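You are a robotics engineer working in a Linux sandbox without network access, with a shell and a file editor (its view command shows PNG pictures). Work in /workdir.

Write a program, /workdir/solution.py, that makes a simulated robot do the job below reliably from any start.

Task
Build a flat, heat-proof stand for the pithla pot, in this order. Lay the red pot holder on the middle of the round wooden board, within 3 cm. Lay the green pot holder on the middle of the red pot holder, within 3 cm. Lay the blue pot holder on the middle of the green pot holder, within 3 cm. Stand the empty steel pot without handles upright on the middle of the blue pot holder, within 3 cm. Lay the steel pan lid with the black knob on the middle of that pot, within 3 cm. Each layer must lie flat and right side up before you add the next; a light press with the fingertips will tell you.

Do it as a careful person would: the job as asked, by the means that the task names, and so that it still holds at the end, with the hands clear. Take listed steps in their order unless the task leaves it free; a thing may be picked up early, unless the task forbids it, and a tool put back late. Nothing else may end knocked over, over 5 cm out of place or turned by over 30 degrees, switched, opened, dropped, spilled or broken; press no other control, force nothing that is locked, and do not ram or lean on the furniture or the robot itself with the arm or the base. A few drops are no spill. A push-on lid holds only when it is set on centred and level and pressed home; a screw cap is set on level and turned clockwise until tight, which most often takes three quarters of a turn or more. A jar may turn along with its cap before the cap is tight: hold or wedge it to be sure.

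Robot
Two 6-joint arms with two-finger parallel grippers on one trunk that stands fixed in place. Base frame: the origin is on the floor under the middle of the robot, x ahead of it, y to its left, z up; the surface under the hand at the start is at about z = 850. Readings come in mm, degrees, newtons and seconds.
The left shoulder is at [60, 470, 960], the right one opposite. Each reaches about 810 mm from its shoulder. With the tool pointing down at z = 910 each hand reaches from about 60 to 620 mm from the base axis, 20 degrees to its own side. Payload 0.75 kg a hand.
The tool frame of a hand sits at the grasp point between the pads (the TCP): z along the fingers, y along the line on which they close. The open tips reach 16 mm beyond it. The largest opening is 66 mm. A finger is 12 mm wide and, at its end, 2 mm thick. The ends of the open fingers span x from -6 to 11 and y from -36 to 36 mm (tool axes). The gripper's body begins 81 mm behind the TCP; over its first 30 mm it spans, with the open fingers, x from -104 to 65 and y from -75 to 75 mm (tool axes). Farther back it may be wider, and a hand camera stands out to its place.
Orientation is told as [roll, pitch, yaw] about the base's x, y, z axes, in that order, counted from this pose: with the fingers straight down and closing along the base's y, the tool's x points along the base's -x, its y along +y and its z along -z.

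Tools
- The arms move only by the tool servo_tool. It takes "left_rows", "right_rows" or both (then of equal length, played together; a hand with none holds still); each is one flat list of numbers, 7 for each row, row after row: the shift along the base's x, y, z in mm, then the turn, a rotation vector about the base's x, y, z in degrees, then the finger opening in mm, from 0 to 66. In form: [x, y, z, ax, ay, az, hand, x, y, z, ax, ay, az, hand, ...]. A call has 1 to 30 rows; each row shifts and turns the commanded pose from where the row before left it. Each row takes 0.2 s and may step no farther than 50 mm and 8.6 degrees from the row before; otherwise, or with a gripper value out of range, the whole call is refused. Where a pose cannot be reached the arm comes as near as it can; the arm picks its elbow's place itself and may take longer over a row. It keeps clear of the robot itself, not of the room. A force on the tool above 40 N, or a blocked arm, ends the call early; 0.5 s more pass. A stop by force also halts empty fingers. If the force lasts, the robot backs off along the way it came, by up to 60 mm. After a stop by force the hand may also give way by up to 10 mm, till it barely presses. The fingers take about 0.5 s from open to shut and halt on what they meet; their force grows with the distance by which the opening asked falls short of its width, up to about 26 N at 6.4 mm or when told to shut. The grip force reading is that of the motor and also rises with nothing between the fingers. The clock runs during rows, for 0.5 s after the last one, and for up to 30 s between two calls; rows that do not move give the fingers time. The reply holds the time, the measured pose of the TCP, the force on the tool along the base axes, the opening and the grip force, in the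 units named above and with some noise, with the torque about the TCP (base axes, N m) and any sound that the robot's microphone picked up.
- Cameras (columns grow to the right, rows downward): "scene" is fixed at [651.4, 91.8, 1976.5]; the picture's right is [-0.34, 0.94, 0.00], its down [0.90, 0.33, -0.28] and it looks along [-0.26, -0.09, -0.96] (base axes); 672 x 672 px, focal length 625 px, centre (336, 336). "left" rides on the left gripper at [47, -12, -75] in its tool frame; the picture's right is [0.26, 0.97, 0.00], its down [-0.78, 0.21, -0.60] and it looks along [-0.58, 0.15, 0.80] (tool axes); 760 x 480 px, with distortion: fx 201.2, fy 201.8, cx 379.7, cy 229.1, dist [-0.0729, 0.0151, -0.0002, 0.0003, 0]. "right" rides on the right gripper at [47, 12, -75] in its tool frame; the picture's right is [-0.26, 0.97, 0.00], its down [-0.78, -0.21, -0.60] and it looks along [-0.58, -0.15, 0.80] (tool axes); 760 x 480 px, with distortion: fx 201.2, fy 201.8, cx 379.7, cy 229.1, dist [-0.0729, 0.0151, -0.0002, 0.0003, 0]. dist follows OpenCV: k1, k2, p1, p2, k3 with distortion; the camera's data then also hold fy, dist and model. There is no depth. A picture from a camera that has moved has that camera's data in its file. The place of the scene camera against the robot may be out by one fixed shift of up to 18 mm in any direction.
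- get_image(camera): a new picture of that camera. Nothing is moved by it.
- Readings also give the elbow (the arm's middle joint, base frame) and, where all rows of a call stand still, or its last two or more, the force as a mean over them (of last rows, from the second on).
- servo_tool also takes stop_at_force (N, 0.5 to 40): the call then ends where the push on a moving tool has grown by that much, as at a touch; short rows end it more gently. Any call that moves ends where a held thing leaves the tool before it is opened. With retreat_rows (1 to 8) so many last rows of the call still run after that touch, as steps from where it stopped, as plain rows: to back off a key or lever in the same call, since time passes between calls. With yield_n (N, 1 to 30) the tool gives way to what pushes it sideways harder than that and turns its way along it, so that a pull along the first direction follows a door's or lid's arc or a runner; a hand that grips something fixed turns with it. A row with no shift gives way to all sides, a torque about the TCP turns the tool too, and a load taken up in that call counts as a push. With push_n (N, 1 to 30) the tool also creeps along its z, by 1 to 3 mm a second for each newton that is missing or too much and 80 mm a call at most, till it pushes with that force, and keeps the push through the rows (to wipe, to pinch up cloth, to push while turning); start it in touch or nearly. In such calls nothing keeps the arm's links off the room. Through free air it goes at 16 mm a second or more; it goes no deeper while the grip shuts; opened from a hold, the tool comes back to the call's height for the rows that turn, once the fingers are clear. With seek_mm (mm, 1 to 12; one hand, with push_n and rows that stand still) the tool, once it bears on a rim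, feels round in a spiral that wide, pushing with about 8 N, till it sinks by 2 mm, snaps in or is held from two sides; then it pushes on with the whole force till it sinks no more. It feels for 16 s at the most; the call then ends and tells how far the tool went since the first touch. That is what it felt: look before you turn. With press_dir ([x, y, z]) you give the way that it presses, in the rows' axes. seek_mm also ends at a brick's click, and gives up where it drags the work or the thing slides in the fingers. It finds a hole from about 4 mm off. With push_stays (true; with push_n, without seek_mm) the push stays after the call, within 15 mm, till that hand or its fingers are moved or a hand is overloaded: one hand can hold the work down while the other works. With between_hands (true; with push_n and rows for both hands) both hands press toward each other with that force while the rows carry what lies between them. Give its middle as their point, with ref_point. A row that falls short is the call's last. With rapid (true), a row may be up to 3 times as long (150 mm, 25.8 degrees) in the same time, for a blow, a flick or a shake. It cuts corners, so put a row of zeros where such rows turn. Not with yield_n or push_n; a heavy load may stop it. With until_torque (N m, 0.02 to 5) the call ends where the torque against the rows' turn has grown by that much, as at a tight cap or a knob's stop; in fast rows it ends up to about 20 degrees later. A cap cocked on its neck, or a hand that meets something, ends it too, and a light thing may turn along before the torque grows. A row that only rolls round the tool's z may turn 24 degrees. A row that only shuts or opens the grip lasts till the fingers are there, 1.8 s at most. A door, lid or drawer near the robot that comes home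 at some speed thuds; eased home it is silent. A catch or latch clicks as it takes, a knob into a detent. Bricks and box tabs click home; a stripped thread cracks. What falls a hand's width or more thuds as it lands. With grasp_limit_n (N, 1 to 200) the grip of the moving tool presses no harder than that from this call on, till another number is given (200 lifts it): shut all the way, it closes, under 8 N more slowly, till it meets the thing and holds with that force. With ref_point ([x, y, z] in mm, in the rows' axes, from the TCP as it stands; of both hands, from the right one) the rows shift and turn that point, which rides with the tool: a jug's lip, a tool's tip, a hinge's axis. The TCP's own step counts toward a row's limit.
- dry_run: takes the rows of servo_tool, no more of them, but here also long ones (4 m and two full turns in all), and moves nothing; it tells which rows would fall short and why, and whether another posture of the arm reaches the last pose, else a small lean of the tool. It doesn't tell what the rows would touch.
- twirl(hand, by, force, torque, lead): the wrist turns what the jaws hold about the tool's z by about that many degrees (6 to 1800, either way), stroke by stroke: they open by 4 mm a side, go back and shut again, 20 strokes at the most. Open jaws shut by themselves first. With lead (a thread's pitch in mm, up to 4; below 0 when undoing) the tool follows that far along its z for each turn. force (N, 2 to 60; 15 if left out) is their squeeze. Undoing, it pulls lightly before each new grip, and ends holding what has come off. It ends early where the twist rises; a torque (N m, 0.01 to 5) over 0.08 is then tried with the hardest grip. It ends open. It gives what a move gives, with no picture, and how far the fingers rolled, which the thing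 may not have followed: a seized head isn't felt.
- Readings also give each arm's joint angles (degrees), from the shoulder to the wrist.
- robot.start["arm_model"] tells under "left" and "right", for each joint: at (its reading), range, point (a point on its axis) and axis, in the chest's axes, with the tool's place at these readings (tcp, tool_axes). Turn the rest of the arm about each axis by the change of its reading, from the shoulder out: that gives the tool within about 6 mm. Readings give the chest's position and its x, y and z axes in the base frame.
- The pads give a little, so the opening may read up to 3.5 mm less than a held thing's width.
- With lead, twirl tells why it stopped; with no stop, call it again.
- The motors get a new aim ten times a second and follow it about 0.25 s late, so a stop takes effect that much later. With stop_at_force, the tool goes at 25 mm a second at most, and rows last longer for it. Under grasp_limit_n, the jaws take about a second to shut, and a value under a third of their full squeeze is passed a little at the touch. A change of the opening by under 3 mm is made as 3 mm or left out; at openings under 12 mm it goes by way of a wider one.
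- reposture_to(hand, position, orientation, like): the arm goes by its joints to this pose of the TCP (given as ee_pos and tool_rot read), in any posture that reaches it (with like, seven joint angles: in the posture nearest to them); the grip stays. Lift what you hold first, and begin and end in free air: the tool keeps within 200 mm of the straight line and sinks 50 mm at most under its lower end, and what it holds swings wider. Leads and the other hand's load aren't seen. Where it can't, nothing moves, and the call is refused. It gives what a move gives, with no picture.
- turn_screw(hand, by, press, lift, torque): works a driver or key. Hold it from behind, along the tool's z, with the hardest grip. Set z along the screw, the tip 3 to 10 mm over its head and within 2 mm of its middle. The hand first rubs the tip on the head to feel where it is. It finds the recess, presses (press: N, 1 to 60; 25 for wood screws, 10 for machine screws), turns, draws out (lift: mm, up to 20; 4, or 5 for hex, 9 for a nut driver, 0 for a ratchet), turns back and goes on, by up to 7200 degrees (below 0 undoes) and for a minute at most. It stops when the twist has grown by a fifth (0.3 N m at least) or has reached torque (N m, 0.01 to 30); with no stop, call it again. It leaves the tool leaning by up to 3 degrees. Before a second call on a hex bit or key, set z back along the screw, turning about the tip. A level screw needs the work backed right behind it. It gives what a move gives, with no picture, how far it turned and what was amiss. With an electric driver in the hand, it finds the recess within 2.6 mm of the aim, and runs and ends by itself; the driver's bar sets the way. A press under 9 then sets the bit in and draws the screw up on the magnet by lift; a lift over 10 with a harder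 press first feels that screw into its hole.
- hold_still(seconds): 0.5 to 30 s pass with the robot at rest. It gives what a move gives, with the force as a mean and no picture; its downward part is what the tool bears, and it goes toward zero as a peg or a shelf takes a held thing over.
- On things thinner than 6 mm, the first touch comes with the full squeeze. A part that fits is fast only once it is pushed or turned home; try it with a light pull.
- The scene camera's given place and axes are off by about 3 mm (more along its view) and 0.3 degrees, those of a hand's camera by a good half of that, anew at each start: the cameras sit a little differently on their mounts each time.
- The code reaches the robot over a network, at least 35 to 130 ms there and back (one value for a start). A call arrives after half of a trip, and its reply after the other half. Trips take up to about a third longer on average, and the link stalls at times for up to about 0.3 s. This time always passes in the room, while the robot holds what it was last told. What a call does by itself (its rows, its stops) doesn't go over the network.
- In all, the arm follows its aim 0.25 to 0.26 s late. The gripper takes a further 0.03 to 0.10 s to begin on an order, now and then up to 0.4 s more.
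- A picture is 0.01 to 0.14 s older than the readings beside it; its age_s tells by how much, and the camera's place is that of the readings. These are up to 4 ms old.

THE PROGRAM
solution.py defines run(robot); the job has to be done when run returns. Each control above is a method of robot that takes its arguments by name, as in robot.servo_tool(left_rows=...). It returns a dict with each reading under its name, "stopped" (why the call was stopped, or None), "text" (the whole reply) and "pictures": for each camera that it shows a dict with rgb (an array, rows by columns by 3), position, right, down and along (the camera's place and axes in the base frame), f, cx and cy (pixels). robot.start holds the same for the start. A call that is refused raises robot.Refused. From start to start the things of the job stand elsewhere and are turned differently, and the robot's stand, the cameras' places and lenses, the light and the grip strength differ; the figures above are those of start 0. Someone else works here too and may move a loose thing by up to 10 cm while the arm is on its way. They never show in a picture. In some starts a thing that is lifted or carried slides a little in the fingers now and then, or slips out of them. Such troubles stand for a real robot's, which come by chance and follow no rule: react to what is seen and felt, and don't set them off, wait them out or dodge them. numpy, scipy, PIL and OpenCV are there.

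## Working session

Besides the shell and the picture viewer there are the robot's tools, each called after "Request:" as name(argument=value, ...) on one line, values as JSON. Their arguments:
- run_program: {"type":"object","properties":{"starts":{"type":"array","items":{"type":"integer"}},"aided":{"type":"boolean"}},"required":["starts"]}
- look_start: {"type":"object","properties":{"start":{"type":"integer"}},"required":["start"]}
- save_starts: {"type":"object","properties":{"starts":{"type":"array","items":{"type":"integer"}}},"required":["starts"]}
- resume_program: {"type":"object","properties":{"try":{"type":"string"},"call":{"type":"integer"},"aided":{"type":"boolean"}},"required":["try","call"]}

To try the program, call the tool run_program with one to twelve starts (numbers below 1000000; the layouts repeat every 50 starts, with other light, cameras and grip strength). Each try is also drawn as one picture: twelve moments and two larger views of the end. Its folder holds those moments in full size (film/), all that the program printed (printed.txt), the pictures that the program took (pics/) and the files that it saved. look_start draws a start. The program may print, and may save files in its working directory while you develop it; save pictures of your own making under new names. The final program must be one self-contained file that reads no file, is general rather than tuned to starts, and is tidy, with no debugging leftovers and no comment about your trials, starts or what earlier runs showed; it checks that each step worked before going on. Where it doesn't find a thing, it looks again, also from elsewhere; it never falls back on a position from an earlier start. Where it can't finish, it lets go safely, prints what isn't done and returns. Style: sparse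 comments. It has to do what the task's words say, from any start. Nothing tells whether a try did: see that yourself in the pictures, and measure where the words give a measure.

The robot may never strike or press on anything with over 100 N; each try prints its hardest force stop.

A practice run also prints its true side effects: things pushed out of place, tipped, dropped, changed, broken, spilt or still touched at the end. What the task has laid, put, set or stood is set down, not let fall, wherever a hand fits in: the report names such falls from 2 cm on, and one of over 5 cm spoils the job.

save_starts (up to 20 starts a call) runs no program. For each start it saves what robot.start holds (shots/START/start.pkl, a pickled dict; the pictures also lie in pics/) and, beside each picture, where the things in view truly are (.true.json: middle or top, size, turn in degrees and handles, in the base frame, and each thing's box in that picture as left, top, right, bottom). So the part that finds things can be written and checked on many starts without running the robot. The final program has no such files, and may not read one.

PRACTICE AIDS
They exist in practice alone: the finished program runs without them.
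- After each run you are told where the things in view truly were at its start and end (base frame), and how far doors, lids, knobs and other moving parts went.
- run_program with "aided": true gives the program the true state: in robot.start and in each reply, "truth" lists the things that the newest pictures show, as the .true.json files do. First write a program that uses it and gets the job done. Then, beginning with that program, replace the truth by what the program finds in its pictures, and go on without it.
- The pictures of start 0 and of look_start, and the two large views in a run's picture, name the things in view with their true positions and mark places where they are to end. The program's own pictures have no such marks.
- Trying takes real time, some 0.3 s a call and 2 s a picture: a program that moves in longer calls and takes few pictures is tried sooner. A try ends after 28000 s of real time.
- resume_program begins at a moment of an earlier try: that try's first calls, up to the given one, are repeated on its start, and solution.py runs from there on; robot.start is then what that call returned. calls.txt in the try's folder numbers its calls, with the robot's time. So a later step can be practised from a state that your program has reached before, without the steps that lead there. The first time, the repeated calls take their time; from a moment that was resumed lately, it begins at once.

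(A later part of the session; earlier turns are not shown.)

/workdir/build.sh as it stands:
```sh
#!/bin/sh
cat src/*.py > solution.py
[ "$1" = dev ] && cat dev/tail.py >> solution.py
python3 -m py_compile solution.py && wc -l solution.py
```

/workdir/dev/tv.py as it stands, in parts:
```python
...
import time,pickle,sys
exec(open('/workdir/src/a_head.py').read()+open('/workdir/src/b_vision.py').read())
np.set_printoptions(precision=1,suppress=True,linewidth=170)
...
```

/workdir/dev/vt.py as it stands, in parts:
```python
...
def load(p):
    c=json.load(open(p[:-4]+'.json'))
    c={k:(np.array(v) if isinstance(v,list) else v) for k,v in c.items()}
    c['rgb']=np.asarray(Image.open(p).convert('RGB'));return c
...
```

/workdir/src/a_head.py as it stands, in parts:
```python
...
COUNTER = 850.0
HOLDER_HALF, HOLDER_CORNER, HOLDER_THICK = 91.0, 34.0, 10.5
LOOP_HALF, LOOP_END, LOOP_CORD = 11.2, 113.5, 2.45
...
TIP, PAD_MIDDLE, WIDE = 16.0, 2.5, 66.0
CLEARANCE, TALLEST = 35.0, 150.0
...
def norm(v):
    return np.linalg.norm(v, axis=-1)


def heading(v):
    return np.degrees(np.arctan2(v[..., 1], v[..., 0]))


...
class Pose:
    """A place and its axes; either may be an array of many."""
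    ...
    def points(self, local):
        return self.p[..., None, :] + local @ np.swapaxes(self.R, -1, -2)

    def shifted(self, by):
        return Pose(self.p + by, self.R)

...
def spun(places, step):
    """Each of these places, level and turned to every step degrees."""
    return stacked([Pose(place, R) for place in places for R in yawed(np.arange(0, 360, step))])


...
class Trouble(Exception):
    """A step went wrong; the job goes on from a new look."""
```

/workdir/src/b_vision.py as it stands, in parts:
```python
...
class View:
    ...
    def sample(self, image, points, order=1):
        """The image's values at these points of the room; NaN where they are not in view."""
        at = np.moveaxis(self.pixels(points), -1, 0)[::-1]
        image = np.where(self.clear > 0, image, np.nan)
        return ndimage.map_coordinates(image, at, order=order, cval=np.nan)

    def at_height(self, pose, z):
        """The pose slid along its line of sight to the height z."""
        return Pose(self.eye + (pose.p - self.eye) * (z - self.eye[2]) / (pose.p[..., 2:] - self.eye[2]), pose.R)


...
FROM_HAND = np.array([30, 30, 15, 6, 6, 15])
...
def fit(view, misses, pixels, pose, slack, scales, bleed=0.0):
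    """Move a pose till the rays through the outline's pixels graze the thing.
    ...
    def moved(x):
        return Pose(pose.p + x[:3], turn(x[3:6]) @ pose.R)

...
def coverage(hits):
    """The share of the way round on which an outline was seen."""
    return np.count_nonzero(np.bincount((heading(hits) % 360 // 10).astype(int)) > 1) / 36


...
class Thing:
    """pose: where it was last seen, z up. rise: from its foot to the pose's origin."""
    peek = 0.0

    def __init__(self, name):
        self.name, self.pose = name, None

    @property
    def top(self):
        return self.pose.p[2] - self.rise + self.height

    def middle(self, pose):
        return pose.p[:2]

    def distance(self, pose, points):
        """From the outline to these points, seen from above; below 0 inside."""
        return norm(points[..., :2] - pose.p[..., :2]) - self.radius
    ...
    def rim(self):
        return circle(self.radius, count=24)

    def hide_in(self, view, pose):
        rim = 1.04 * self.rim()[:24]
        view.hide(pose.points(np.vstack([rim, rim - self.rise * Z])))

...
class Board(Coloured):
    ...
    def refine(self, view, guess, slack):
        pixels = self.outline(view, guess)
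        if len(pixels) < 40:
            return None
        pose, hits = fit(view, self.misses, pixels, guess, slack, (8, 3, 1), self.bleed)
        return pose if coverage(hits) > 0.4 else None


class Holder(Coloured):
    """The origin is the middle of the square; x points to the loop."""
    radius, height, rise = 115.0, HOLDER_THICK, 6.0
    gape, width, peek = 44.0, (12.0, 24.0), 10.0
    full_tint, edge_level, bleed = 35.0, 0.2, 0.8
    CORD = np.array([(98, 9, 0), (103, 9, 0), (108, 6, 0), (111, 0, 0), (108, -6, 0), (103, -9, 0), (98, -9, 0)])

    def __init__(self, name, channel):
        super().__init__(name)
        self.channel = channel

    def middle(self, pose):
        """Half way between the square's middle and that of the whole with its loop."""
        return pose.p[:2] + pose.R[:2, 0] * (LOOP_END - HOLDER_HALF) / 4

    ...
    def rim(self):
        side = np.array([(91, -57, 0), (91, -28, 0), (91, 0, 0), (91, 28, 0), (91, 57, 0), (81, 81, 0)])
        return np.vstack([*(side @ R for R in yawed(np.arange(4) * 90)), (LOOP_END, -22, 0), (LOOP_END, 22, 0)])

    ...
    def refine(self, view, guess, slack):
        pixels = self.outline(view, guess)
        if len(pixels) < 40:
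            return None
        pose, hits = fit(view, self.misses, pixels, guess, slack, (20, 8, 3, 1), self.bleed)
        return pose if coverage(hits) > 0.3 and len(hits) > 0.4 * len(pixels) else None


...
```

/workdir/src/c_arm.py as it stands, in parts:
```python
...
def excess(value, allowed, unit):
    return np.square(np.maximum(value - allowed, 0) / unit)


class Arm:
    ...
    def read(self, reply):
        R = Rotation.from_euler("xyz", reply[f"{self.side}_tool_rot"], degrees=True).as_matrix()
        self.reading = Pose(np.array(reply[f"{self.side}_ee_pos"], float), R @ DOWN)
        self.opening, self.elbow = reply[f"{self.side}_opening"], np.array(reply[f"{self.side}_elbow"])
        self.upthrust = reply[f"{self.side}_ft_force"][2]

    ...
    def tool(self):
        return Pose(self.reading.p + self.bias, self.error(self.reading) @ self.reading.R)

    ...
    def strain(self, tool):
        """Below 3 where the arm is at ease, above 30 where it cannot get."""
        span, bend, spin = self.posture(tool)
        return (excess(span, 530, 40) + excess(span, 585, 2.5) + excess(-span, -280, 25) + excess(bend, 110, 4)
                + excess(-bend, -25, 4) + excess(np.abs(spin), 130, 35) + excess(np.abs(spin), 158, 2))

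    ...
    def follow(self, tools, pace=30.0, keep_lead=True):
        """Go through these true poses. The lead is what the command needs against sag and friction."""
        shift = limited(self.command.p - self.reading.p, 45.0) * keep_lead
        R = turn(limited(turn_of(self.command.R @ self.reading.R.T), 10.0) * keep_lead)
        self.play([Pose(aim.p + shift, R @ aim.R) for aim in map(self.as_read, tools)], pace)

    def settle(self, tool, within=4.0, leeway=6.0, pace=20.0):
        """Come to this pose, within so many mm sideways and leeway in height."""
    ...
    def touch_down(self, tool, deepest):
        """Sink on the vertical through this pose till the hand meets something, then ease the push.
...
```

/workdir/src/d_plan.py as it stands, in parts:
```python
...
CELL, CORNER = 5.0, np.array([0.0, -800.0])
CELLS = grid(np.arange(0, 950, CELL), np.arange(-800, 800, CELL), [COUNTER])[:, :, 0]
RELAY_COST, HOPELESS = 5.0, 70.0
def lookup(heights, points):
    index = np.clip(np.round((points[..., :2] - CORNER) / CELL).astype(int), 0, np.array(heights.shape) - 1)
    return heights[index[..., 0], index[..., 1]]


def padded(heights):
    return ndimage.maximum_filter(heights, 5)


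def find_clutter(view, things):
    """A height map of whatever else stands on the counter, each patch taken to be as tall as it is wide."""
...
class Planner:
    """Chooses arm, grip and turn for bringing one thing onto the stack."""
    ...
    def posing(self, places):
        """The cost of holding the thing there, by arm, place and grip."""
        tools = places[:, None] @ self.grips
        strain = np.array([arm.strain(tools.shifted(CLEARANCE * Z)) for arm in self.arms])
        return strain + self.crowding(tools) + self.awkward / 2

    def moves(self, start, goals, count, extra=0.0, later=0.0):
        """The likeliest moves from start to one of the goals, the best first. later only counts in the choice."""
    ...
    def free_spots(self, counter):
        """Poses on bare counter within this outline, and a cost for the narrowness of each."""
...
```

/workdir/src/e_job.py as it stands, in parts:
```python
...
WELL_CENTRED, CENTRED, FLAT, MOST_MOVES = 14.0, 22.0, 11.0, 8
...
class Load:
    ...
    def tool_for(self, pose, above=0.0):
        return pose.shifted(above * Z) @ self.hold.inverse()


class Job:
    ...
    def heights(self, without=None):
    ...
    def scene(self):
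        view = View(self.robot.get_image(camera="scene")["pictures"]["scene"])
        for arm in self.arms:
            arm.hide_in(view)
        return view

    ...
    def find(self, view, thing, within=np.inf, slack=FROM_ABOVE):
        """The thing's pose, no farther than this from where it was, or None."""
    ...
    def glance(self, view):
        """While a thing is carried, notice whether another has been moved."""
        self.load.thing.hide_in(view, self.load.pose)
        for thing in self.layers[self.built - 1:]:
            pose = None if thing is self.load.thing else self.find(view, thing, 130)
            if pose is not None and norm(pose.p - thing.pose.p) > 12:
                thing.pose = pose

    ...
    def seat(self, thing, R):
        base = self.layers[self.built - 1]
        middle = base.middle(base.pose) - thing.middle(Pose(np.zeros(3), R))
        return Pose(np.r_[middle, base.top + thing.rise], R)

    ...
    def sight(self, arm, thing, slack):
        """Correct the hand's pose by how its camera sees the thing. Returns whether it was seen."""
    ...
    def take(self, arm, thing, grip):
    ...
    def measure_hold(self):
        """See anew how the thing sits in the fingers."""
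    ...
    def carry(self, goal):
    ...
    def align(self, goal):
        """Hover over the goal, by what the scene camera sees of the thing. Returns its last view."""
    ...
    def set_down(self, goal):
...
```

```bash
cd /workdir && cat src/c_arm.py src/d_plan.py
```

```text
# ---------------------------------------------------------------- moving

BODY = grid([-104, -50, 10, 70], [-75, 0, 75], [-72]).reshape(-1, 3)
FINGERS = grid([2], [-36, 0, 36], [TIP]).reshape(-1, 3)
JOINT = grid([-45, 45], [-45, 45], [0]).reshape(-1, 3)


def excess(value, allowed, unit):
    return np.square(np.maximum(value - allowed, 0) / unit)


class Arm:
    """The hand truly lies off its reading by bias and twist (in the waist's axes); looks correct both."""

    def __init__(self, robot, side):
        self.robot, self.side, self.sign = robot, side, 1 if side == "left" else -1
        self.shoulder = np.array([60.0, 470.0 * self.sign, 960.0])
        self.home = Pose(np.array([120.0, 250.0 * self.sign, 1070.0]), yawed(-75.0 * self.sign) @ DOWN)
        self.bias, self.twist, self.grip = np.zeros(3), np.zeros(3), WIDE
        self.read(robot.start)
        self.command = self.reading

    def read(self, reply):
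        R = Rotation.from_euler("xyz", reply[f"{self.side}_tool_rot"], degrees=True).as_matrix()
        self.reading = Pose(np.array(reply[f"{self.side}_ee_pos"], float), R @ DOWN)
        self.opening, self.elbow = reply[f"{self.side}_opening"], np.array(reply[f"{self.side}_elbow"])
        self.upthrust = reply[f"{self.side}_ft_force"][2]

    def wrist(self, tool):
        return tool.backed(HAND).p - self.shoulder

    def error(self, tool):
        return turn(yawed(heading(self.wrist(tool))) @ self.twist)

    @property
    def tool(self):
        return Pose(self.reading.p + self.bias, self.error(self.reading) @ self.reading.R)

    def as_read(self, tool):
        return Pose(tool.p - self.bias, np.swapaxes(self.error(tool), -1, -2) @ tool.R)

    def calibrate(self, tool):
        """Take this for the hand's true pose, as far as that is believable."""
        self.bias = limited(tool.p - self.reading.p, 35.0)
        self.twist = limited(turn_of(tool.R @ self.reading.R.T) @ yawed(heading(self.wrist(self.reading))), 11.0)

    def posture(self, tool):
        """The span from shoulder to wrist, and the wrist's bend and spin."""
        wrist = self.wrist(tool)
        span, bearing = norm(wrist), np.radians(heading(wrist))
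        fold = np.arccos(np.clip((FOREARM ** 2 + span ** 2 - UPPER_ARM ** 2) / (2 * FOREARM * span), -1, 1))
        rise = np.arcsin(wrist[..., 2] / span) - fold
        forearm = np.stack([np.cos(rise) * np.cos(bearing), np.cos(rise) * np.sin(bearing), np.sin(rise)], axis=-1)
        along = (forearm[..., None, :] @ tool.R)[..., 0, :]
        return span, np.degrees(np.arccos(np.clip(along[..., 2], -1, 1))), heading(along * [-1, 1, 1])

    def strain(self, tool):
        """Below 3 where the arm is at ease, above 30 where it cannot get."""
        span, bend, spin = self.posture(tool)
        return (excess(span, 530, 40) + excess(span, 585, 2.5) + excess(-span, -280, 25) + excess(bend, 110, 4)
                + excess(-bend, -25, 4) + excess(np.abs(spin), 130, 35) + excess(np.abs(spin), 158, 2))

    def within_reach(self, tool):
        wrist = self.wrist(tool)
        flat = wrist * [1, 1, 0]
        return tool.shifted(limited(flat, np.sqrt(max(LONGEST ** 2 - wrist[2] ** 2, 1.0))) - flat)

    def play(self, commands, pace):
        """Lead the commanded pose through these, by at most pace mm a row."""
        rows = []
        for command in commands:
            step = np.r_[command.p - self.command.p, turn_of(command.R @ self.command.R.T)]
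            count = int(max(norm(step[:3]) / pace, norm(step[3:]) / min(8.0, pace / 3))) + 1
            rows += [[*step / count, self.grip]] * count
            self.command = command
        for first in range(0, len(rows), 30):
            reply = self.robot.servo_tool(**{f"{self.side}_rows": np.ravel(rows[first:first + 30]).tolist()})
            self.read(reply)
            if reply["stopped"]:
                self.command = self.reading
                raise Trouble(f"the {self.side} arm was stopped: {reply['stopped']}")

    def follow(self, tools, pace=30.0, keep_lead=True):
        """Go through these true poses. The lead is what the command needs against sag and friction."""
        shift = limited(self.command.p - self.reading.p, 45.0) * keep_lead
        R = turn(limited(turn_of(self.command.R @ self.reading.R.T), 10.0) * keep_lead)
        self.play([Pose(aim.p + shift, R @ aim.R) for aim in map(self.as_read, tools)], pace)

    def settle(self, tool, within=4.0, leeway=6.0, pace=20.0):
        """Come to this pose, within so many mm sideways and leeway in height."""
        aim = tool
        for _ in range(7):
            self.follow([aim], pace)
            miss = self.tool.p - tool.p
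            high_enough = abs(miss[2]) < leeway
            if high_enough and norm(miss[:2]) < within and norm(turn_of(self.tool.R @ tool.R.T)) < 0.7 * within:
                return
            aim = tool.shifted(miss * Z * high_enough)

    def touch_down(self, tool, deepest):
        """Sink on the vertical through this pose till the hand meets something, then ease the push.

        Returns the height that the arm read at the touch; None if it met nothing down to deepest mm under the pose.
        """
        step = np.clip(norm(self.wrist(tool)[:2]) / 170, 1.5, 3.0)
        stalls, most_stalls, most_force = 0, 12, 20.0
        while self.tool.p[2] > tool.p[2] - deepest:
            before = self.tool.p
            aside = limited((tool.p - before) * [0.5, 0.5, 0], 2.0) * (stalls == 0)
            self.play([self.command.shifted(aside - step * Z)], 10.0)
            if before[2] - self.tool.p[2] > 0.4 * step and self.upthrust < most_force + 5:
                stalls, most_stalls, most_force = 0, 3, self.upthrust + 5
                continue
            stalls += 1
            if stalls >= most_stalls or self.upthrust > most_force:
                height = self.reading.p[2]
                self.play([self.command.shifted((min(stalls, 3) + 1.5) * step * Z)], 10.0)
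                return height
        return None

    def set_fingers(self, opening):
        self.grip = opening
        self.play([self.command] * 4, 10.0)

    def view(self):
        picture = self.robot.get_image(camera=self.side)["pictures"][self.side]
        view = View(picture, self.tool @ self.reading.inverse())
        view.hide_fingers(self.tool, self.opening)
        return view

    def hide_in(self, view):
        wrist = self.tool.backed(HAND).p
        view.hide(np.vstack([self.tool.points(np.vstack([0.85 * BODY, FINGERS / 2])), wrist + JOINT]))
        view.hide(np.vstack([wrist + JOINT, self.elbow + JOINT]))


# ---------------------------------------------------------------- planning

CELL, CORNER = 5.0, np.array([0.0, -800.0])
CELLS = grid(np.arange(0, 950, CELL), np.arange(-800, 800, CELL), [COUNTER])[:, :, 0]
RELAY_COST, HOPELESS = 5.0, 70.0


def lookup(heights, points):
    index = np.clip(np.round((points[..., :2] - CORNER) / CELL).astype(int), 0, np.array(heights.shape) - 1)
    return heights[index[..., 0], index[..., 1]]


def padded(heights):
    return ndimage.maximum_filter(heights, 5)


def find_clutter(view, things):
    """A height map of whatever else stands on the counter, each patch taken to be as tall as it is wide."""
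    edges = ndimage.gaussian_gradient_magnitude(np.log(view.rgb.max(axis=2) + 20), 0.7)
    marked = np.nan_to_num(view.sample(edges, CELLS + 10 * Z)) > 0.12
    marked &= CELLS[..., 0] > min(thing.pose.p[0] for thing in things)
    for thing in things:
        for z in (thing.top - thing.height, thing.top):
            marked &= thing.distance(thing.pose, view.at_height(Pose(CELLS + 10 * Z), z).p) > 12
    patches = ndimage.binary_erosion(ndimage.binary_fill_holes(ndimage.binary_dilation(marked)))
    labels, count = ndimage.label(patches)
    widths = 2 * CELL * ndimage.maximum(ndimage.distance_transform_edt(patches), labels, np.arange(count + 1))
    return COUNTER + np.where(widths > 35, np.minimum(widths, TALLEST), 0)[labels]


def route(arm, start, end, heights, hold=None, underside=None):
    """The best way for the tool, as low as what is under it allows. Returns its cost and its poses."""
    body, pivots, clearance = np.vstack([BODY, FINGERS]), [-HAND * Z], CLEARANCE + 25
    if hold is not None:
        body, pivots, clearance = np.vstack([body, hold.points(underside)]), [hold.p, np.zeros(3)], CLEARANCE
    swing = heading(arm.wrist(end)) - heading(arm.wrist(start)) - arm.posture(end)[2] + arm.posture(start)[2]
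    rest = turn_of(end.R @ (yawed(swing) @ start.R).T)
    count = int(max(norm(end.p - start.p) / 28, abs(swing + rest[2]) / 7, 2)) + 2
    t = np.linspace(0, 1, count)
    R = turn(np.outer(t, rest)) @ yawed(t * swing) @ start.R
    ways = []
    for pivot in pivots:
        a, b = start.p + start.R @ pivot, end.p + end.R @ pivot
        for bulge in (0, 0.15, -0.15, 0.3, -0.3):
            line = a + np.outer(t, b - a) + np.outer(np.sin(np.pi * t), bulge * np.cross(Z, b - a))
            points = Pose(line - R @ pivot, R).points(body)
            lift = np.maximum((lookup(heights, points) + clearance - points[..., 2]).max(axis=1), 0)
            lift = ndimage.uniform_filter1d(ndimage.maximum_filter1d(lift, 7), 3)
            tools = Pose(line - R @ pivot + np.outer(lift, Z), R)
            cost = arm.strain(tools).max() + lift.mean() / 30 + abs(bulge) * 2 + abs(swing) / 200
            ways.append((cost, [tools[i] for i in range(count)]))
    return min(ways, key=lambda way: way[0])


@dataclass
class Move:
    cost: float
    arm: Arm
    grip: Pose
    goal: Pose
    onto_stack: bool = True


class Planner:
    """Chooses arm, grip and turn for bringing one thing onto the stack."""

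    def __init__(self, arms, thing, heights):
        self.arms, self.thing, self.heights, self.bare = arms, thing, padded(heights), heights == COUNTER
        grips, awkward = zip(*thing.grips())
        self.grips = stacked(grips)
        aside = np.array([grip.inverse().p[1] for grip in grips])
        out_of_view = np.array([aside * arm.sign < -30 for arm in arms])
        self.awkward = (awkward + 4 * out_of_view)[:, None]

    def crowding(self, tools):
        points = tools.points(BODY)
        return np.minimum(excess(lookup(self.heights, points) - points[..., 2], -10, 8).max(axis=-1), 10)

    def posing(self, places):
        """The cost of holding the thing there, by arm, place and grip."""
        tools = places[:, None] @ self.grips
        strain = np.array([arm.strain(tools.shifted(CLEARANCE * Z)) for arm in self.arms])
        return strain + self.crowding(tools) + self.awkward / 2

    def moves(self, start, goals, count, extra=0.0, later=0.0):
        """The likeliest moves from start to one of the goals, the best first. later only counts in the choice."""
        swing = np.abs(heading(goals.R[:, :, 0] @ start.R)) / 200
        rough = self.posing(stacked([start])) + self.posing(goals) + (swing + extra)[:, None]
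        moves = []
        for index in np.argsort(rough + np.reshape(later, (-1, 1)), axis=None)[:count]:
            side, goal, grip = np.unravel_index(index, rough.shape)
            arm, goal, grip = self.arms[side], goals[goal], self.grips[grip]
            ends = (pose.shifted(CLEARANCE * Z) @ grip for pose in (start, goal))
            way = route(arm, *ends, self.heights, grip.inverse(), self.thing.underside)[0]
            moves.append(Move(rough.flat[index] + way, arm, grip, goal))
        return sorted(moves, key=lambda move: move.cost)

    def free_spots(self, counter):
        """Poses on bare counter within this outline, and a cost for the narrowness of each."""
        room = CELL * ndimage.distance_transform_edt(self.bare)
        step = 4 if isinstance(self.thing, Holder) else 8
        places = [p + self.thing.rise * Z for p in CELLS[::step, ::step].reshape(-1, 3)
                  if cv2.pointPolygonTest(counter, (p[0], p[1]), True) > -20]
        spots = spun(places, 15)
        gaps = lookup(room, spots.points(self.thing.underside)).min(axis=1)
        return spots[gaps > CELL], excess(-gaps[gaps > CELL], -25, 8)

    def best(self, seats, counter):
        """Straight to one of the seats, or first to a spot from where another grip gets there."""
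        options = self.moves(self.thing.pose, seats, 30)[:1]
        if options[0].cost > RELAY_COST:
            spots, narrow = self.free_spots(counter)
            onward = (self.posing(spots) + self.posing(seats).min(axis=1, keepdims=True)).min(axis=(0, 2))
            for move in self.moves(self.thing.pose, spots, 24, narrow, onward):
                cost = move.cost + RELAY_COST + self.moves(move.goal, seats, 4)[0].cost
                options.append(Move(cost, move.arm, move.grip, move.goal, False))
        return min(options, key=lambda move: move.cost)
```

```bash
cd /workdir && cat src/e_job.py dev/tail.py
```

```text
# ---------------------------------------------------------------- the job

WELL_CENTRED, CENTRED, FLAT, MOST_MOVES = 14.0, 22.0, 11.0, 8


class Stuck(Exception):
    """The job cannot be finished."""


@dataclass
class Load:
    """A thing in a hand: its pose in the tool's axes, and where it was taken from."""
    arm: Arm
    thing: Thing
    hold: Pose
    source: Pose

    @property
    def pose(self):
        return self.arm.tool @ self.hold

    @property
    def gripped(self):
        return self.thing.width[0] < self.arm.opening < self.thing.width[1]

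    def tool_for(self, pose, above=0.0):
        return pose.shifted(above * Z) @ self.hold.inverse()


class Job:
    def __init__(self, robot):
        self.robot = robot
        self.arms = [Arm(robot, "left"), Arm(robot, "right")]
        self.layers = [Board("round board"), Holder("red pot holder", 0), Holder("green pot holder", 1),
                       Holder("blue pot holder", 2), Pot("steel pot"), Lid("pan lid")]
        self.built = 1
        self.clutter = self.counter = self.load = self.probe = None
        self.felt, self.moves = {}, dict.fromkeys(self.layers, 0)

    # -- knowing where things are

    def heights(self, without=None):
        heights = np.full(CELLS.shape[:2], COUNTER) if self.clutter is None else self.clutter.copy()
        if without is not None:
            heights[without.distance(without.pose, CELLS) < 20] = COUNTER
        for thing in self.layers:
            if thing is not without and thing.pose is not None:
                heights = np.maximum(heights, thing.top * (thing.distance(thing.pose, CELLS) < CELL / 2))
        return heights

    def scene(self):
        view = View(self.robot.get_image(camera="scene")["pictures"]["scene"])
        for arm in self.arms:
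            arm.hide_in(view)
        return view

    def offset(self, level):
        """How far this layer's middle is from that of the layer that belongs under it."""
        base, thing = self.layers[level - 1:level + 1]
        return norm(thing.middle(thing.pose) - base.middle(base.pose))

    def resting_height(self, thing, places):
        """The height of the thing's origin if it lies at these places, on the counter or on a lower layer."""
        z = np.full(places.shape[:-1], COUNTER + thing.rise)
        for base in self.layers[:self.layers.index(thing)]:
            if base.pose is not None:
                over = norm(places[..., :2] - base.pose.p[:2]) < 0.8 * base.radius
                z = np.maximum(z, over * (base.top + thing.rise))
        return z

    def find(self, view, thing, within=np.inf, slack=FROM_ABOVE):
        """The thing's pose, no farther than this from where it was, or None."""
        places = CELLS[30::thing.stride, ::thing.stride].reshape(-1, 3).copy()
        if thing.pose is not None:
            places = places[norm(places[:, :2] - thing.pose.p[:2]) < within]
        places[:, 2] = self.resting_height(thing, places)
        guess = thing.search(view, places)
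        pose = thing.refine(view, guess, slack)
        return pose and view.at_height(pose, self.resting_height(thing, guess.p)).levelled()

    def seek(self, thing):
        """Look once more from above, then from each hand in several places."""
        pose = self.find(self.scene(), thing)
        for arm in self.arms:
            for bearing in (-50, -15, 20):
                if pose is None:
                    R = yawed(bearing * arm.sign)
                    self.travel(arm, Pose(arm.shoulder + R @ [330, 0, 170], R @ DOWN))
                    pose = self.find(arm.view(), thing, slack=FROM_HAND)
            self.park(arm)
        if pose is None:
            raise Stuck(f"the {thing.name} was not found")
        return pose

    def survey(self):
        """With the hands clear, find every layer that is not covered, from the top down."""
        for arm in self.arms:
            self.park(arm)
        view = self.scene()
        for level, thing in reversed(list(enumerate(self.layers))):
            known = thing.pose is not None and thing is not self.layers[-1]
            if known and self.offset(level + 1) < CENTRED:
                continue
            over = [t for t in self.layers[level + 1:] if known and norm(t.pose.p[:2] - thing.pose.p[:2]) < 150]
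            pose = self.find(view, thing, 150)
            if pose is None and level + 1 < self.built:
                pose = Pose(np.r_[self.layers[level + 1].pose.p[:2], thing.pose.p[2]], thing.pose.R)
            thing.pose = pose or (thing.pose if over else self.find(view, thing) or self.seek(thing))
            thing.hide_in(view, thing.pose)
        if self.clutter is None:
            self.clutter = find_clutter(view, self.layers)
            self.counter = cv2.convexHull(np.float32([thing.pose.p[:2] for thing in self.layers]))

    def glance(self, view):
        """While a thing is carried, notice whether another has been moved."""
        self.load.thing.hide_in(view, self.load.pose)
        for thing in self.layers[self.built - 1:]:
            pose = None if thing is self.load.thing else self.find(view, thing, 130)
            if pose is not None and norm(pose.p - thing.pose.p) > 12:
                thing.pose = pose

    # -- the empty hand

    def travel(self, arm, tool):
        arm.follow([*route(arm, arm.tool, tool, padded(self.heights()))[1], tool], 40.0, keep_lead=False)

    def park(self, arm):
        if norm(arm.tool.p - arm.home.p) > 50:
            self.travel(arm, arm.home)

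    def press(self, thing):
        """Feel with the fingertips at what height the arm reads this layer's top."""
        if self.probe is None:
            place = self.layers[0].pose.p
            options = [(arm, yawed(heading(place - arm.shoulder)) @ turn(-Y * lean) @ DOWN, lean / 10)
                       for arm in self.arms for lean in (0, 10, 20, 30)]
            self.probe = min(options, key=lambda o: o[0].strain(Pose(place + 170 * Z, o[1])) + o[2])[:2]
        arm, R = self.probe
        spot, arm.grip = thing.press_spot(R)
        tool = Pose(spot, R).backed(TIP)
        self.travel(arm, arm.within_reach(tool.shifted(55 * Z)))
        if isinstance(thing, Steel):
            self.sight(arm, thing, FROM_HAND)
        arm.settle(tool.shifted(20 * Z), 4.0, 8.0)
        self.felt[thing] = arm.touch_down(tool, 30) or np.nan
        arm.follow([arm.within_reach(tool.shifted(50 * Z))], keep_lead=False)

    def lies_flat(self, thing, base):
        self.press(thing)
        return abs(self.felt[thing] - self.felt[base] - (thing.top - base.top)) < FLAT

    # -- taking and setting down

    def seat(self, thing, R):
        base = self.layers[self.built - 1]
        middle = base.middle(base.pose) - thing.middle(Pose(np.zeros(3), R))
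        return Pose(np.r_[middle, base.top + thing.rise], R)

    def choose(self, thing):
        seats = stacked([self.seat(thing, R) for R in yawed(np.arange(0, 360, 15))])
        move = Planner(self.arms, thing, self.heights(thing)).best(seats, self.counter)
        if move.cost > HOPELESS:
            raise Stuck(f"no grip on the {thing.name} is within reach")
        return move

    def sight(self, arm, thing, slack):
        """Correct the hand's pose by how its camera sees the thing. Returns whether it was seen."""
        seen = thing.refine(arm.view(), thing.pose, slack)
        if seen is None:
            return False
        relative, before = arm.tool.inverse() @ seen, thing.pose
        arm.calibrate(before @ relative.inverse())
        thing.pose = arm.tool @ relative
        if norm(thing.pose.p - before.p) > 25:
            raise Trouble(f"the {thing.name} has been moved")
        return True

    def take(self, arm, thing, grip):
        arm.grip = thing.gape
        wrist = (thing.pose @ grip).backed(HAND + 75)
        peek = turn(thing.peek * limited(np.cross(-Z, thing.pose.p - wrist.p), 1.0))
        self.travel(arm, arm.within_reach(Pose(wrist.p, peek @ wrist.R).backed(-HAND)))
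        if not self.sight(arm, thing, FROM_HAND):
            raise Trouble(f"the {thing.name} is not where it was")
        for back in (45, 24):
            arm.settle(arm.within_reach((thing.pose @ grip).backed(back)))
            self.sight(arm, thing, FROM_CLOSE)
        tool = thing.pose @ grip
        if isinstance(thing, Holder):
            arm.settle(tool.shifted(8 * Z), 1.8, 4.0)
            arm.touch_down(tool, 5)
        else:
            arm.settle(tool, 2.5, 3.0, 10.0)
        if norm(arm.tool.p - tool.p) > 9:
            raise Trouble(f"the fingers did not get to the {thing.name}")
        arm.set_fingers(0.0)
        self.load = Load(arm, thing, arm.tool.inverse() @ thing.pose, thing.pose.levelled())
        self.check_grip()

    def check_grip(self):
        if not self.load.gripped:
            raise Trouble(f"the {self.load.thing.name} is not in the fingers")

    def measure_hold(self):
        """See anew how the thing sits in the fingers."""
        self.check_grip()
        load = self.load
        seen = load.thing.refine(load.arm.view(), load.pose, FROM_HAND / 3)
        if seen is not None:
            hold = load.arm.tool.inverse() @ seen
            slide = hold.R @ (hold.inverse().p - load.hold.inverse().p)
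            if abs(slide[1]) < 7 and norm(slide) < 25:
                load.hold = hold

    def carry(self, goal):
        load = self.load
        start, end = load.tool_for(load.pose.levelled()), load.tool_for(goal, CLEARANCE)
        cost, way = route(load.arm, start, end, padded(self.heights(load.thing)), load.hold, load.thing.underside)
        for first in range(0, len(way), 8):
            load.arm.follow(way[first:first + 8])
            self.check_grip()
        self.measure_hold()

    def align(self, goal):
        """Hover over the goal, by what the scene camera sees of the thing. Returns its last view."""
        load, arm = self.load, self.load.arm
        for _ in range(3):
            arm.settle(load.tool_for(goal, 28), 4.0, 9.0)
            view, believed = self.scene(), load.pose
            seen = load.thing.refine(view, believed, FROM_ABOVE)
            shift = np.zeros(3) if seen is None else view.at_height(seen, believed.p[2]).p - believed.p
            arm.bias = arm.bias + shift
            if norm(shift) < 8:
                break
        return view

    def set_down(self, goal):
        load, arm = self.load, self.load.arm
        arm.settle(load.tool_for(goal, 18), 3.0, 9.0)
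        self.check_grip()
        if not arm.touch_down(load.tool_for(goal), 40):
            raise Trouble(f"the {load.thing.name} met nothing to rest on")
        if isinstance(load.thing, Steel):
            arm.follow([arm.tool], 6.0, keep_lead=False)
        self.let_go(arm)

    def let_go(self, arm):
        if self.load is not None:
            thing, pose = self.load.thing, self.load.pose.levelled()
            thing.pose, self.load = Pose(np.r_[pose.p[:2], self.resting_height(thing, pose.p)], pose.R), None
            arm.set_fingers(thing.gape)
        arm.follow([arm.within_reach(arm.tool.backed(70))], 15.0, keep_lead=False)

    def lay(self, thing):
        for arm in self.arms:
            self.park(arm)
        move = self.choose(thing)
        self.take(move.arm, thing, move.grip)
        move.arm.settle(self.load.tool_for(self.load.source, CLEARANCE), 6.0, 12.0, 10.0)
        self.measure_hold()
        view, goal = self.scene(), move.goal
        for attempt in range(3):
            self.glance(view)
            aim = self.seat(thing, goal.R) if move.onto_stack else goal
            if attempt and norm(aim.p - goal.p) < 1:
                break
            goal = aim
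            self.carry(goal)
            view = self.align(goal)
        self.set_down(goal)

    def recover(self):
        """Put back what is still held, and get the hands clear."""
        load = self.load
        if load is not None and load.gripped:
            self.carry(load.source)
            self.set_down(load.source)
        elif load is not None:
            self.let_go(load.arm)
        else:
            for arm in self.arms:
                if norm(arm.tool.p - arm.home.p) > 50:
                    self.let_go(arm)

    # -- the whole

    def advance(self):
        """Look, then check the newest layer or bring it nearer to its place."""
        self.survey()
        while self.built > 1 and self.offset(self.built - 1) > CENTRED:
            self.built -= 1
        if self.built == len(self.layers):
            return True
        base, thing = self.layers[self.built - 1:self.built + 1]
        if base not in self.felt:
            self.press(base)
        elif self.offset(self.built) < (WELL_CENTRED if self.moves[thing] < 3 else CENTRED) and self.lies_flat(thing, base):
            self.built += 1
        elif self.moves[thing] < MOST_MOVES:
            self.moves[thing] += 1
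            self.lay(thing)
        else:
            raise Stuck(f"the {thing.name} would not lie flat in the middle")
        return False

    def build(self):
        troubled = False
        for _ in range(60):
            try:
                if troubled:
                    self.recover()
                troubled = False
                if self.advance():
                    return
            except Trouble as trouble:
                print(f"Trying again: {trouble}")
                troubled = True
        raise Stuck("too many steps went wrong")

    def withdraw(self):
        for _ in range(3):
            with suppress(Trouble, self.robot.Refused):
                self.recover()
                for arm in self.arms:
                    self.park(arm)
                return


def run(robot):
    job = Job(robot)
    try:
        job.build()
        print("Done: each layer lies flat on the middle of the one below.")
    except (Stuck, robot.Refused) as reason:
        job.withdraw()
        print(f"Stopped: {reason}. Not in place: {', '.join(thing.name for thing in job.layers[job.built:])}.")


# ---- development logging
import time as _time, traceback as _tb
np.set_printoptions(precision=1, suppress=True, linewidth=200)
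_log = open('log.txt', 'w')
def L(*a):
    print(*a, file=_log, flush=True)
_S = {'truth': None, 'n': 0, 'pics': 0, 'job': None}
class _Proxy:
    def __init__(s, r): s.r = r; s.start = r.start; s.Refused = r.Refused
    def servo_tool(s, **k):
        r = s.r.servo_tool(**k); _S['n'] += 1; _S['last'] = r; return r
    def get_image(s, **k):
        r = s.r.get_image(**k); _S['n'] += 1; _S['pics'] += 1; _S['truth'] = r.get('truth')
        L(f"  [{_S['n']}] PIC {_S['pics']} {k['camera']}", _tr()); return r
def _tr():
    T = _S['truth']; J = _S['job']; th = _S.get('thing')
    if not isinstance(T, list) or th is None or th.pose is None: return ''
    key = {'round': 'board', 'steel': 'steel pot', 'pan': 'pan lid'}.get(th.name.split()[0], 'holder')
    c = [t for t in T if key in t['name']]
    if not c: return ''
    ref = th.pose.p + [0, 0, 0]
    if J.load and J.load.thing is th: ref = J.load.pose.p
    t = min(c, key=lambda t: norm(np.array(t['centre']) - ref))
    return f"truth {t['centre']} yaw {t.get('yaw')} tilt {t.get('tilt')} z {t.get('foot_top_z')}"
_play = Arm.play
def play(s, commands, pace):
    try: _play(s, commands, pace)
    finally:
        r = _S['last']
        L(f"  [{_S['n']}] {s.side[0]} p", s.reading.p, 'lead', s.command.p - s.reading.p, turn_of(s.command.R @ s.reading.R.T), 'op', s.opening, 'f', np.array(r[s.side + '_ft_force']), np.array(s.posture(s.reading)), r['stopped'] or '')
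Arm.play = play
def _wrap(cls, name, after=None, loud=False):
    f = getattr(cls, name)
    def g(s, *a, **k):
        for x in a:
            if isinstance(x, Thing):
                if name in ('lay', 'press'): _S['thing'] = x
                break
        L(name.upper(), *[x.name for x in a if isinstance(x, Thing)])
        try: r = f(s, *a, **k)
        except Trouble as e:
            L('TROUBLE', name, e); raise
        if after:
            m = after(s, r, *a); L('  =>', name, m)
            if loud: print(f"[{_S['n']}]", name, m)
        return r
    setattr(cls, name, g)
_f = lambda v: np.array2string(np.array(v, float), precision=1, suppress_small=True)
_wrap(Job, 'sight', lambda s, r, arm, th, sl: f"{r} bias {_f(arm.bias)} twist {_f(arm.twist)}")
_wrap(Job, 'choose', lambda s, m, th: f"{th.name[:5]} {m.arm.side} cost {m.cost:.0f} lean {np.degrees(np.arccos(min(1,-m.grip.R[2,2]))):.0f} camx {m.grip.R[0,0]:.1f} {'stack' if m.onto_stack else 'relay'} {_f(m.goal.p)}", True)
_wrap(Job, 'measure_hold', lambda s, h: f"hold {_f(s.load.hold.p)} lean {_f(s.load.pose.lean)} pose {_f(s.load.pose.p)} op {s.load.arm.opening}")
_wrap(Job, 'survey', lambda s, r: ' '.join(f"{t.name[:3]}{_f(t.pose.p)}{t.pose.yaw:.0f}" for t in s.layers) + ' off ' + _f([s.offset(i) for i in range(1,6)]))
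_wrap(Job, 'press', lambda s, r, th: f"{th.name[:5]} felt {s.felt[th]:.1f} top {th.top:.0f}")
_wrap(Job, 'align', lambda s, r, g: f"bias {_f(s.load.arm.bias)}")
for _n in ('take', 'carry', 'set_down', 'lay', 'let_go', 'seek', 'recover'): _wrap(Job, _n)
_init = Job.__init__
def init(s, robot): _init(s, robot); _S['job'] = s
Job.__init__ = init
_run = run
def run(robot):
    try: _run(_Proxy(robot))
    except Exception:
        L(_tb.format_exc()); print(_tb.format_exc()[-600:])
```

```bash
cd /workdir && cp -r src src_bak_014 && python3 - <<'EOF'
import re
def sub(path, old, new):
    s = open(path).read()
    assert s.count(old) == 1, (path, old, s.count(old))
    open(path, 'w').write(s.replace(old, new))

V, P, J = 'src/b_vision.py', 'src/d_plan.py', 'src/e_job.py'

# middles
sub(V, '''    peek = 0.0

    def __init__''', '''    peek = overhang = 0.0

    def __init__''')
sub(V, '''    def middle(self, pose):
        return pose.p[:2]
''', '''    def middles(self, pose):
        """The middle of its body, and that of the whole with what sticks out."""
        return pose.p[:2] + np.outer([0, self.overhang / 2], pose.R[:2, 0])
''')
sub(V, '''    def middle(self, pose):
        """Half way between the square's middle and that of the whole with its loop."""
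        return pose.p[:2] + pose.R[:2, 0] * (LOOP_END - HOLDER_HALF) / 4

''', '')
sub(V, '''    radius, height, rise = 115.0, HOLDER_THICK, 6.0
''', '''    radius, height, rise, overhang = 115.0, HOLDER_THICK, 6.0, LOOP_END - HOLDER_HALF
''')
sub(V, '''        pose, hits = fit(view, self.misses, pixels, guess, slack, (20, 8, 3, 1), self.bleed)
        return pose if coverage(hits) > 0.3 and len(hits) > 0.4 * len(pixels) else None
''', '''        guesses = (guess @ Pose(aside * Y) for aside in (0, -5, 5))
        fits = [fit(view, self.misses, pixels, g, slack, (20, 8, 3, 1), self.bleed) for g in guesses]
        pose, hits = max(fits, key=lambda f: len(f[1]))
        return pose if coverage(hits) > 0.22 and len(hits) > 0.5 * len(pixels) else None
''')
sub(V, '''    def at_height(self, pose, z):''', '''    def share_seen(self, points):
        return np.isfinite(self.sample(self.grey, points)).mean()

    def at_height(self, pose, z):''')

# planner
sub(P, '''    def __init__(self, arms, thing, heights):
        self.arms, self.thing, self.heights, self.bare = arms, thing, padded(heights), heights == COUNTER
''', '''    def __init__(self, arms, thing, heights, counter):
        self.arms, self.thing, self.counter = arms, thing, counter
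        self.heights, self.bare = padded(heights), heights == COUNTER
''')
sub(P, '''        strain = np.array([arm.strain(tools.shifted(CLEARANCE * Z)) for arm in self.arms])
''', '''        strain = np.array([arm.strain(tools.shifted(CLEARANCE * Z)) + 6 * arm.failures(tools) for arm in self.arms])
''')
sub(P, '''    def free_spots(self, counter):
        """Poses on bare counter within this outline, and a cost for the narrowness of each."""
        room = CELL * ndimage.distance_transform_edt(self.bare)
        step = 4 if isinstance(self.thing, Holder) else 8
        places = [p + self.thing.rise * Z for p in CELLS[::step, ::step].reshape(-1, 3)
                  if cv2.pointPolygonTest(counter, (p[0], p[1]), True) > -20]
        spots = spun(places, 15)
        gaps = lookup(room, spots.points(self.thing.underside)).min(axis=1)
        return spots[gaps > CELL], excess(-gaps[gaps > CELL], -25, 8)

    def best(self, seats, counter):
        """Straight to one of the seats, or first to a spot from where another grip gets there."""
        options = self.moves(self.thing.pose, seats, 30)[:1]
        if options[0].cost > RELAY_COST:
            spots, narrow = self.free_spots(counter)
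            onward = (self.posing(spots) + self.posing(seats).min(axis=1, keepdims=True)).min(axis=(0, 2))
            for move in self.moves(self.thing.pose, spots, 24, narrow, onward):
                cost = move.cost + RELAY_COST + self.moves(move.goal, seats, 4)[0].cost
''', '''    def free_spots(self):
        """Poses on bare counter, and a cost for the narrowness of each."""
        room = CELL * ndimage.distance_transform_edt(self.bare) * self.counter
        step = 4 if isinstance(self.thing, Holder) else 8
        spots = spun(CELLS[::step, ::step][self.counter[::step, ::step]] + self.thing.rise * Z, 15)
        gaps = lookup(room, spots.points(self.thing.underside)).min(axis=1)
        return spots[gaps > CELL], excess(-gaps[gaps > CELL], -25, 8)

    def best(self, seats, drawbacks):
        """Straight to one of the seats, or first to a spot from where another grip gets there."""
        options = self.moves(self.thing.pose, seats, 30, drawbacks)[:1]
        spots, narrow = self.free_spots()
        if options[0].cost > RELAY_COST and len(narrow):
            seating = (self.posing(seats) + drawbacks[:, None]).min(axis=1, keepdims=True)
            onward = (self.posing(spots) + seating).min(axis=(0, 2))
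            for move in self.moves(self.thing.pose, spots, 24, narrow, onward):
                cost = move.cost + RELAY_COST + self.moves(move.goal, seats, 4, drawbacks)[0].cost
''')
sub(P, '''def route(arm, start''', '''def find_counter(things):
    """The cells that are surely over the counter: those among the things that lie on it."""
    outlines = np.vstack([thing.pose.points(thing.rim())[:, :2] for thing in things])
    hull = cv2.convexHull(np.int32((outlines - CORNER)[:, ::-1] / CELL + 0.5))
    return ndimage.binary_dilation(cv2.fillConvexPoly(np.zeros(CELLS.shape[:2], np.uint8), hull, 1), iterations=2)


def route(arm, start''')

A = 'src/c_arm.py'
sub(A, '''        self.bias, self.twist, self.grip = np.zeros(3), np.zeros(3), WIDE
''', '''        self.bias, self.twist, self.grip, self.failed_grips = np.zeros(3), np.zeros(3), WIDE, []
''')
sub(A, '''    def within_reach(self, tool):''', '''    def failures(self, tools):
        """How often a grip much like this has failed."""
        return sum((norm(tools.p - failed.p) < 25) & ((tools.R * failed.R).sum(axis=(-1, -2)) > 2.95)
                   for failed in self.failed_grips)

    def within_reach(self, tool):''')

# job
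sub(J, 'WELL_CENTRED, CENTRED, FLAT, MOST_MOVES = 14.0, 22.0, 11.0, 8', 'WELL_CENTRED, CENTRED, FLAT, MOST_MOVES = 19.0, 26.0, 11.0, 8')
sub(J, 'return norm(thing.middle(thing.pose) - base.middle(base.pose))', 'return norm(thing.middles(thing.pose) - base.middles(base.pose)).max()')
sub(J, '''            self.clutter = find_clutter(view, self.layers)
            self.counter = cv2.convexHull(np.float32([thing.pose.p[:2] for thing in self.layers]))
''', '''            self.clutter, self.counter = find_clutter(view, self.layers), find_counter(self.layers)
''')
sub(J, '''    def glance(self, view):
        """While a thing is carried, notice whether another has been moved."""
        self.load.thing.hide_in(view, self.load.pose)
        for thing in self.layers[self.built - 1:]:
            pose = None if thing is self.load.thing else self.find(view, thing, 130)
            if pose is not None and norm(pose.p - thing.pose.p) > 12:
                thing.pose = pose
''', '''    def glance(self):
        """While a thing is held, notice whether another that is in plain view has been moved."""
        view = self.scene()
        self.load.thing.hide_in(view, self.load.pose)
        for thing in self.layers[self.built - 1:]:
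            if thing is not self.load.thing and view.share_seen(thing.pose.points(thing.rim())) > 0.7:
                pose = self.find(view, thing, 130)
                if pose is not None and norm(pose.p - thing.pose.p) > 12:
                    thing.pose = pose
''')
sub(J, '''        if isinstance(thing, Steel):
            self.sight(arm, thing, FROM_HAND)
''', '''        if isinstance(thing, Steel):
            with suppress(Trouble):
                self.sight(arm, thing, FROM_HAND)
''')
sub(J, '''        middle = base.middle(base.pose) - thing.middle(Pose(np.zeros(3), R))
        return Pose(np.r_[middle, base.top + thing.rise], R)
''', '''        middles = base.middles(base.pose) - thing.middles(Pose(np.zeros(3), R))
        return Pose(np.r_[middles.mean(axis=0), base.top + thing.rise], R)
''')
sub(J, '''        move = Planner(self.arms, thing, self.heights(thing)).best(seats, self.counter)
''', '''        base = self.layers[self.built - 1]
        apart = np.abs(heading(seats.R[:, :, 0] @ base.pose.R))
        # A loop right over the one below is in the fingers' way; opposite loops make the pile lopsided.
        drawbacks = (3.0 * (apart < 25) + apart / 150) * bool(thing.overhang and base.overhang)
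        move = Planner(self.arms, thing, self.heights(thing), self.counter).best(seats, drawbacks)
''')
sub(J, '''        """Correct the hand's pose by how its camera sees the thing. Returns whether it was seen."""
        seen = thing.refine(arm.view(), thing.pose, slack)
        if seen is None:
            return False
''', '''        """Correct the hand's pose by how its camera sees the thing."""
        seen = thing.refine(arm.view(), thing.pose, slack)
        if seen is None:
            raise Trouble(f"the {thing.name} is not where it was")
''')
sub(J, '''            raise Trouble(f"the {thing.name} has been moved")
        return True
''', '''            raise Trouble(f"the {thing.name} has been moved")
''')
sub(J, '''        if not self.sight(arm, thing, FROM_HAND):
            raise Trouble(f"the {thing.name} is not where it was")
''', '''        self.sight(arm, thing, FROM_HAND)
''')
sub(J, '''            arm.settle(tool.shifted(8 * Z), 1.8, 4.0)
            arm.touch_down(tool, 5)
        else:
            arm.settle(tool, 2.5, 3.0, 10.0)
        if norm(arm.tool.p - tool.p) > 9:
''', '''            arm.settle(tool.shifted(8 * Z), 1.8, 4.0)
            arm.touch_down(tool, 10)
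            if arm.tool.p[2] > tool.p[2] + 3:
                arm.touch_down(tool, 10)
            arm.follow([arm.tool.shifted(-6 * thing.pose.R[:, 0])], 6.0)
        else:
            arm.settle(tool, 2.5, 3.0, 10.0)
        miss = arm.tool.p - tool.p
        if norm(miss[:2]) > 10 or miss[2] > 7:
''')
sub(J, '''        """Hover over the goal, by what the scene camera sees of the thing. Returns its last view."""''', '''        """Hover over the goal, by what the scene camera sees of the thing."""''')
sub(J, '''                break
        return view
''', '''                return
''')
sub(J, '''        if not arm.touch_down(load.tool_for(goal), 40):
            raise Trouble(f"the {load.thing.name} met nothing to rest on")
        if isinstance(load.thing, Steel):
            arm.follow([arm.tool], 6.0, keep_lead=False)
''', '''        if isinstance(load.thing, Holder):
            arm.touch_down(load.tool_for(goal), 4)
        elif arm.touch_down(load.tool_for(goal), 40):
            arm.follow([arm.tool], 6.0, keep_lead=False)
        else:
            raise Trouble(f"the {load.thing.name} met nothing to rest on")
''')
sub(J, '''        self.take(move.arm, thing, move.grip)
        move.arm.settle(self.load.tool_for(self.load.source, CLEARANCE), 6.0, 12.0, 10.0)
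        self.measure_hold()
        view, goal = self.scene(), move.goal
        for attempt in range(3):
            self.glance(view)
            aim = self.seat(thing, goal.R) if move.onto_stack else goal
            if attempt and norm(aim.p - goal.p) < 1:
                break
            goal = aim
            self.carry(goal)
            view = self.align(goal)
        self.set_down(goal)
''', '''        try:
            self.take(move.arm, thing, move.grip)
            move.arm.settle(self.load.tool_for(self.load.source, CLEARANCE), 6.0, 12.0, 10.0)
            self.measure_hold()
        except Trouble:
            move.arm.failed_grips.append(thing.pose @ move.grip)
            raise
        self.glance()
        goal = self.seat(thing, move.goal.R) if move.onto_stack else move.goal
        self.carry(goal)
        self.align(goal)
        self.set_down(goal)
''')
EOF
./build.sh dev; cat dev/tp.py
```

```text
1141 solution.py
from vt import *
import time,pickle,sys
exec(''.join(open(f).read() for f in sorted(glob.glob('/workdir/src/*.py'))))
np.set_printoptions(precision=0,suppress=True,linewidth=170)
class Fake: pass
def tpose(th,t):
    c=np.array(t['centre']);c[2]=t['foot_top_z'][0]+th.rise
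    if isinstance(th,Holder):
        R=yawed(t['yaw']+90);return Pose(c-9.75*R[:,0],R)
    return Pose(c)
def setup(s):
    r=Fake();r.start=pickle.load(open(f'/workdir/shots/{s}/start.pkl','rb'))
    J=Job(r);T=truth(s);T=[T[1],T[0]]+T[2:6]
    for th,t in zip(J.layers,T): th.pose=tpose(th,t)
    v=View(r.start['pictures']['scene'])
    for a in J.arms: a.hide_in(v)
    J.clutter=find_clutter(v,J.layers);J.counter=cv2.convexHull(np.float32([t.pose.p[:2] for t in J.layers]))
    return J,v
if __name__=='__main__':
  for s in map(int,sys.argv[1:]):
    J,v=setup(s);out=f'{s}: ';t0=time.time()
    for base,th in zip(J.layers,J.layers[1:]):
        out+=f'| {th.name[:3]} '
        for k in range(4):
            try: J.built=J.layers.index(th);m=J.choose(th)
            except Stuck as e: out+='STUCK';break
            g=th.pose@m.grip
            w=route(m.arm,g.shifted(35*Z),m.goal.shifted(35*Z)@m.grip,padded(J.heights(th)),m.grip.inverse(),th.underside)[1]
            hi=max((p@m.grip.inverse()).p[2] for p in w)-th.rise-850
            out+=f'{m.arm.side[0]}{m.cost:.0f} L{np.degrees(np.arccos(min(1,-g.R[2,2]))):.0f} h{hi:.0f} '+('' if m.onto_stack else f'>{m.goal.p[:2]} ')
            th.pose=m.goal
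            if m.onto_stack:break
    print(out,f'{time.time()-t0:.0f}s',flush=True)
```

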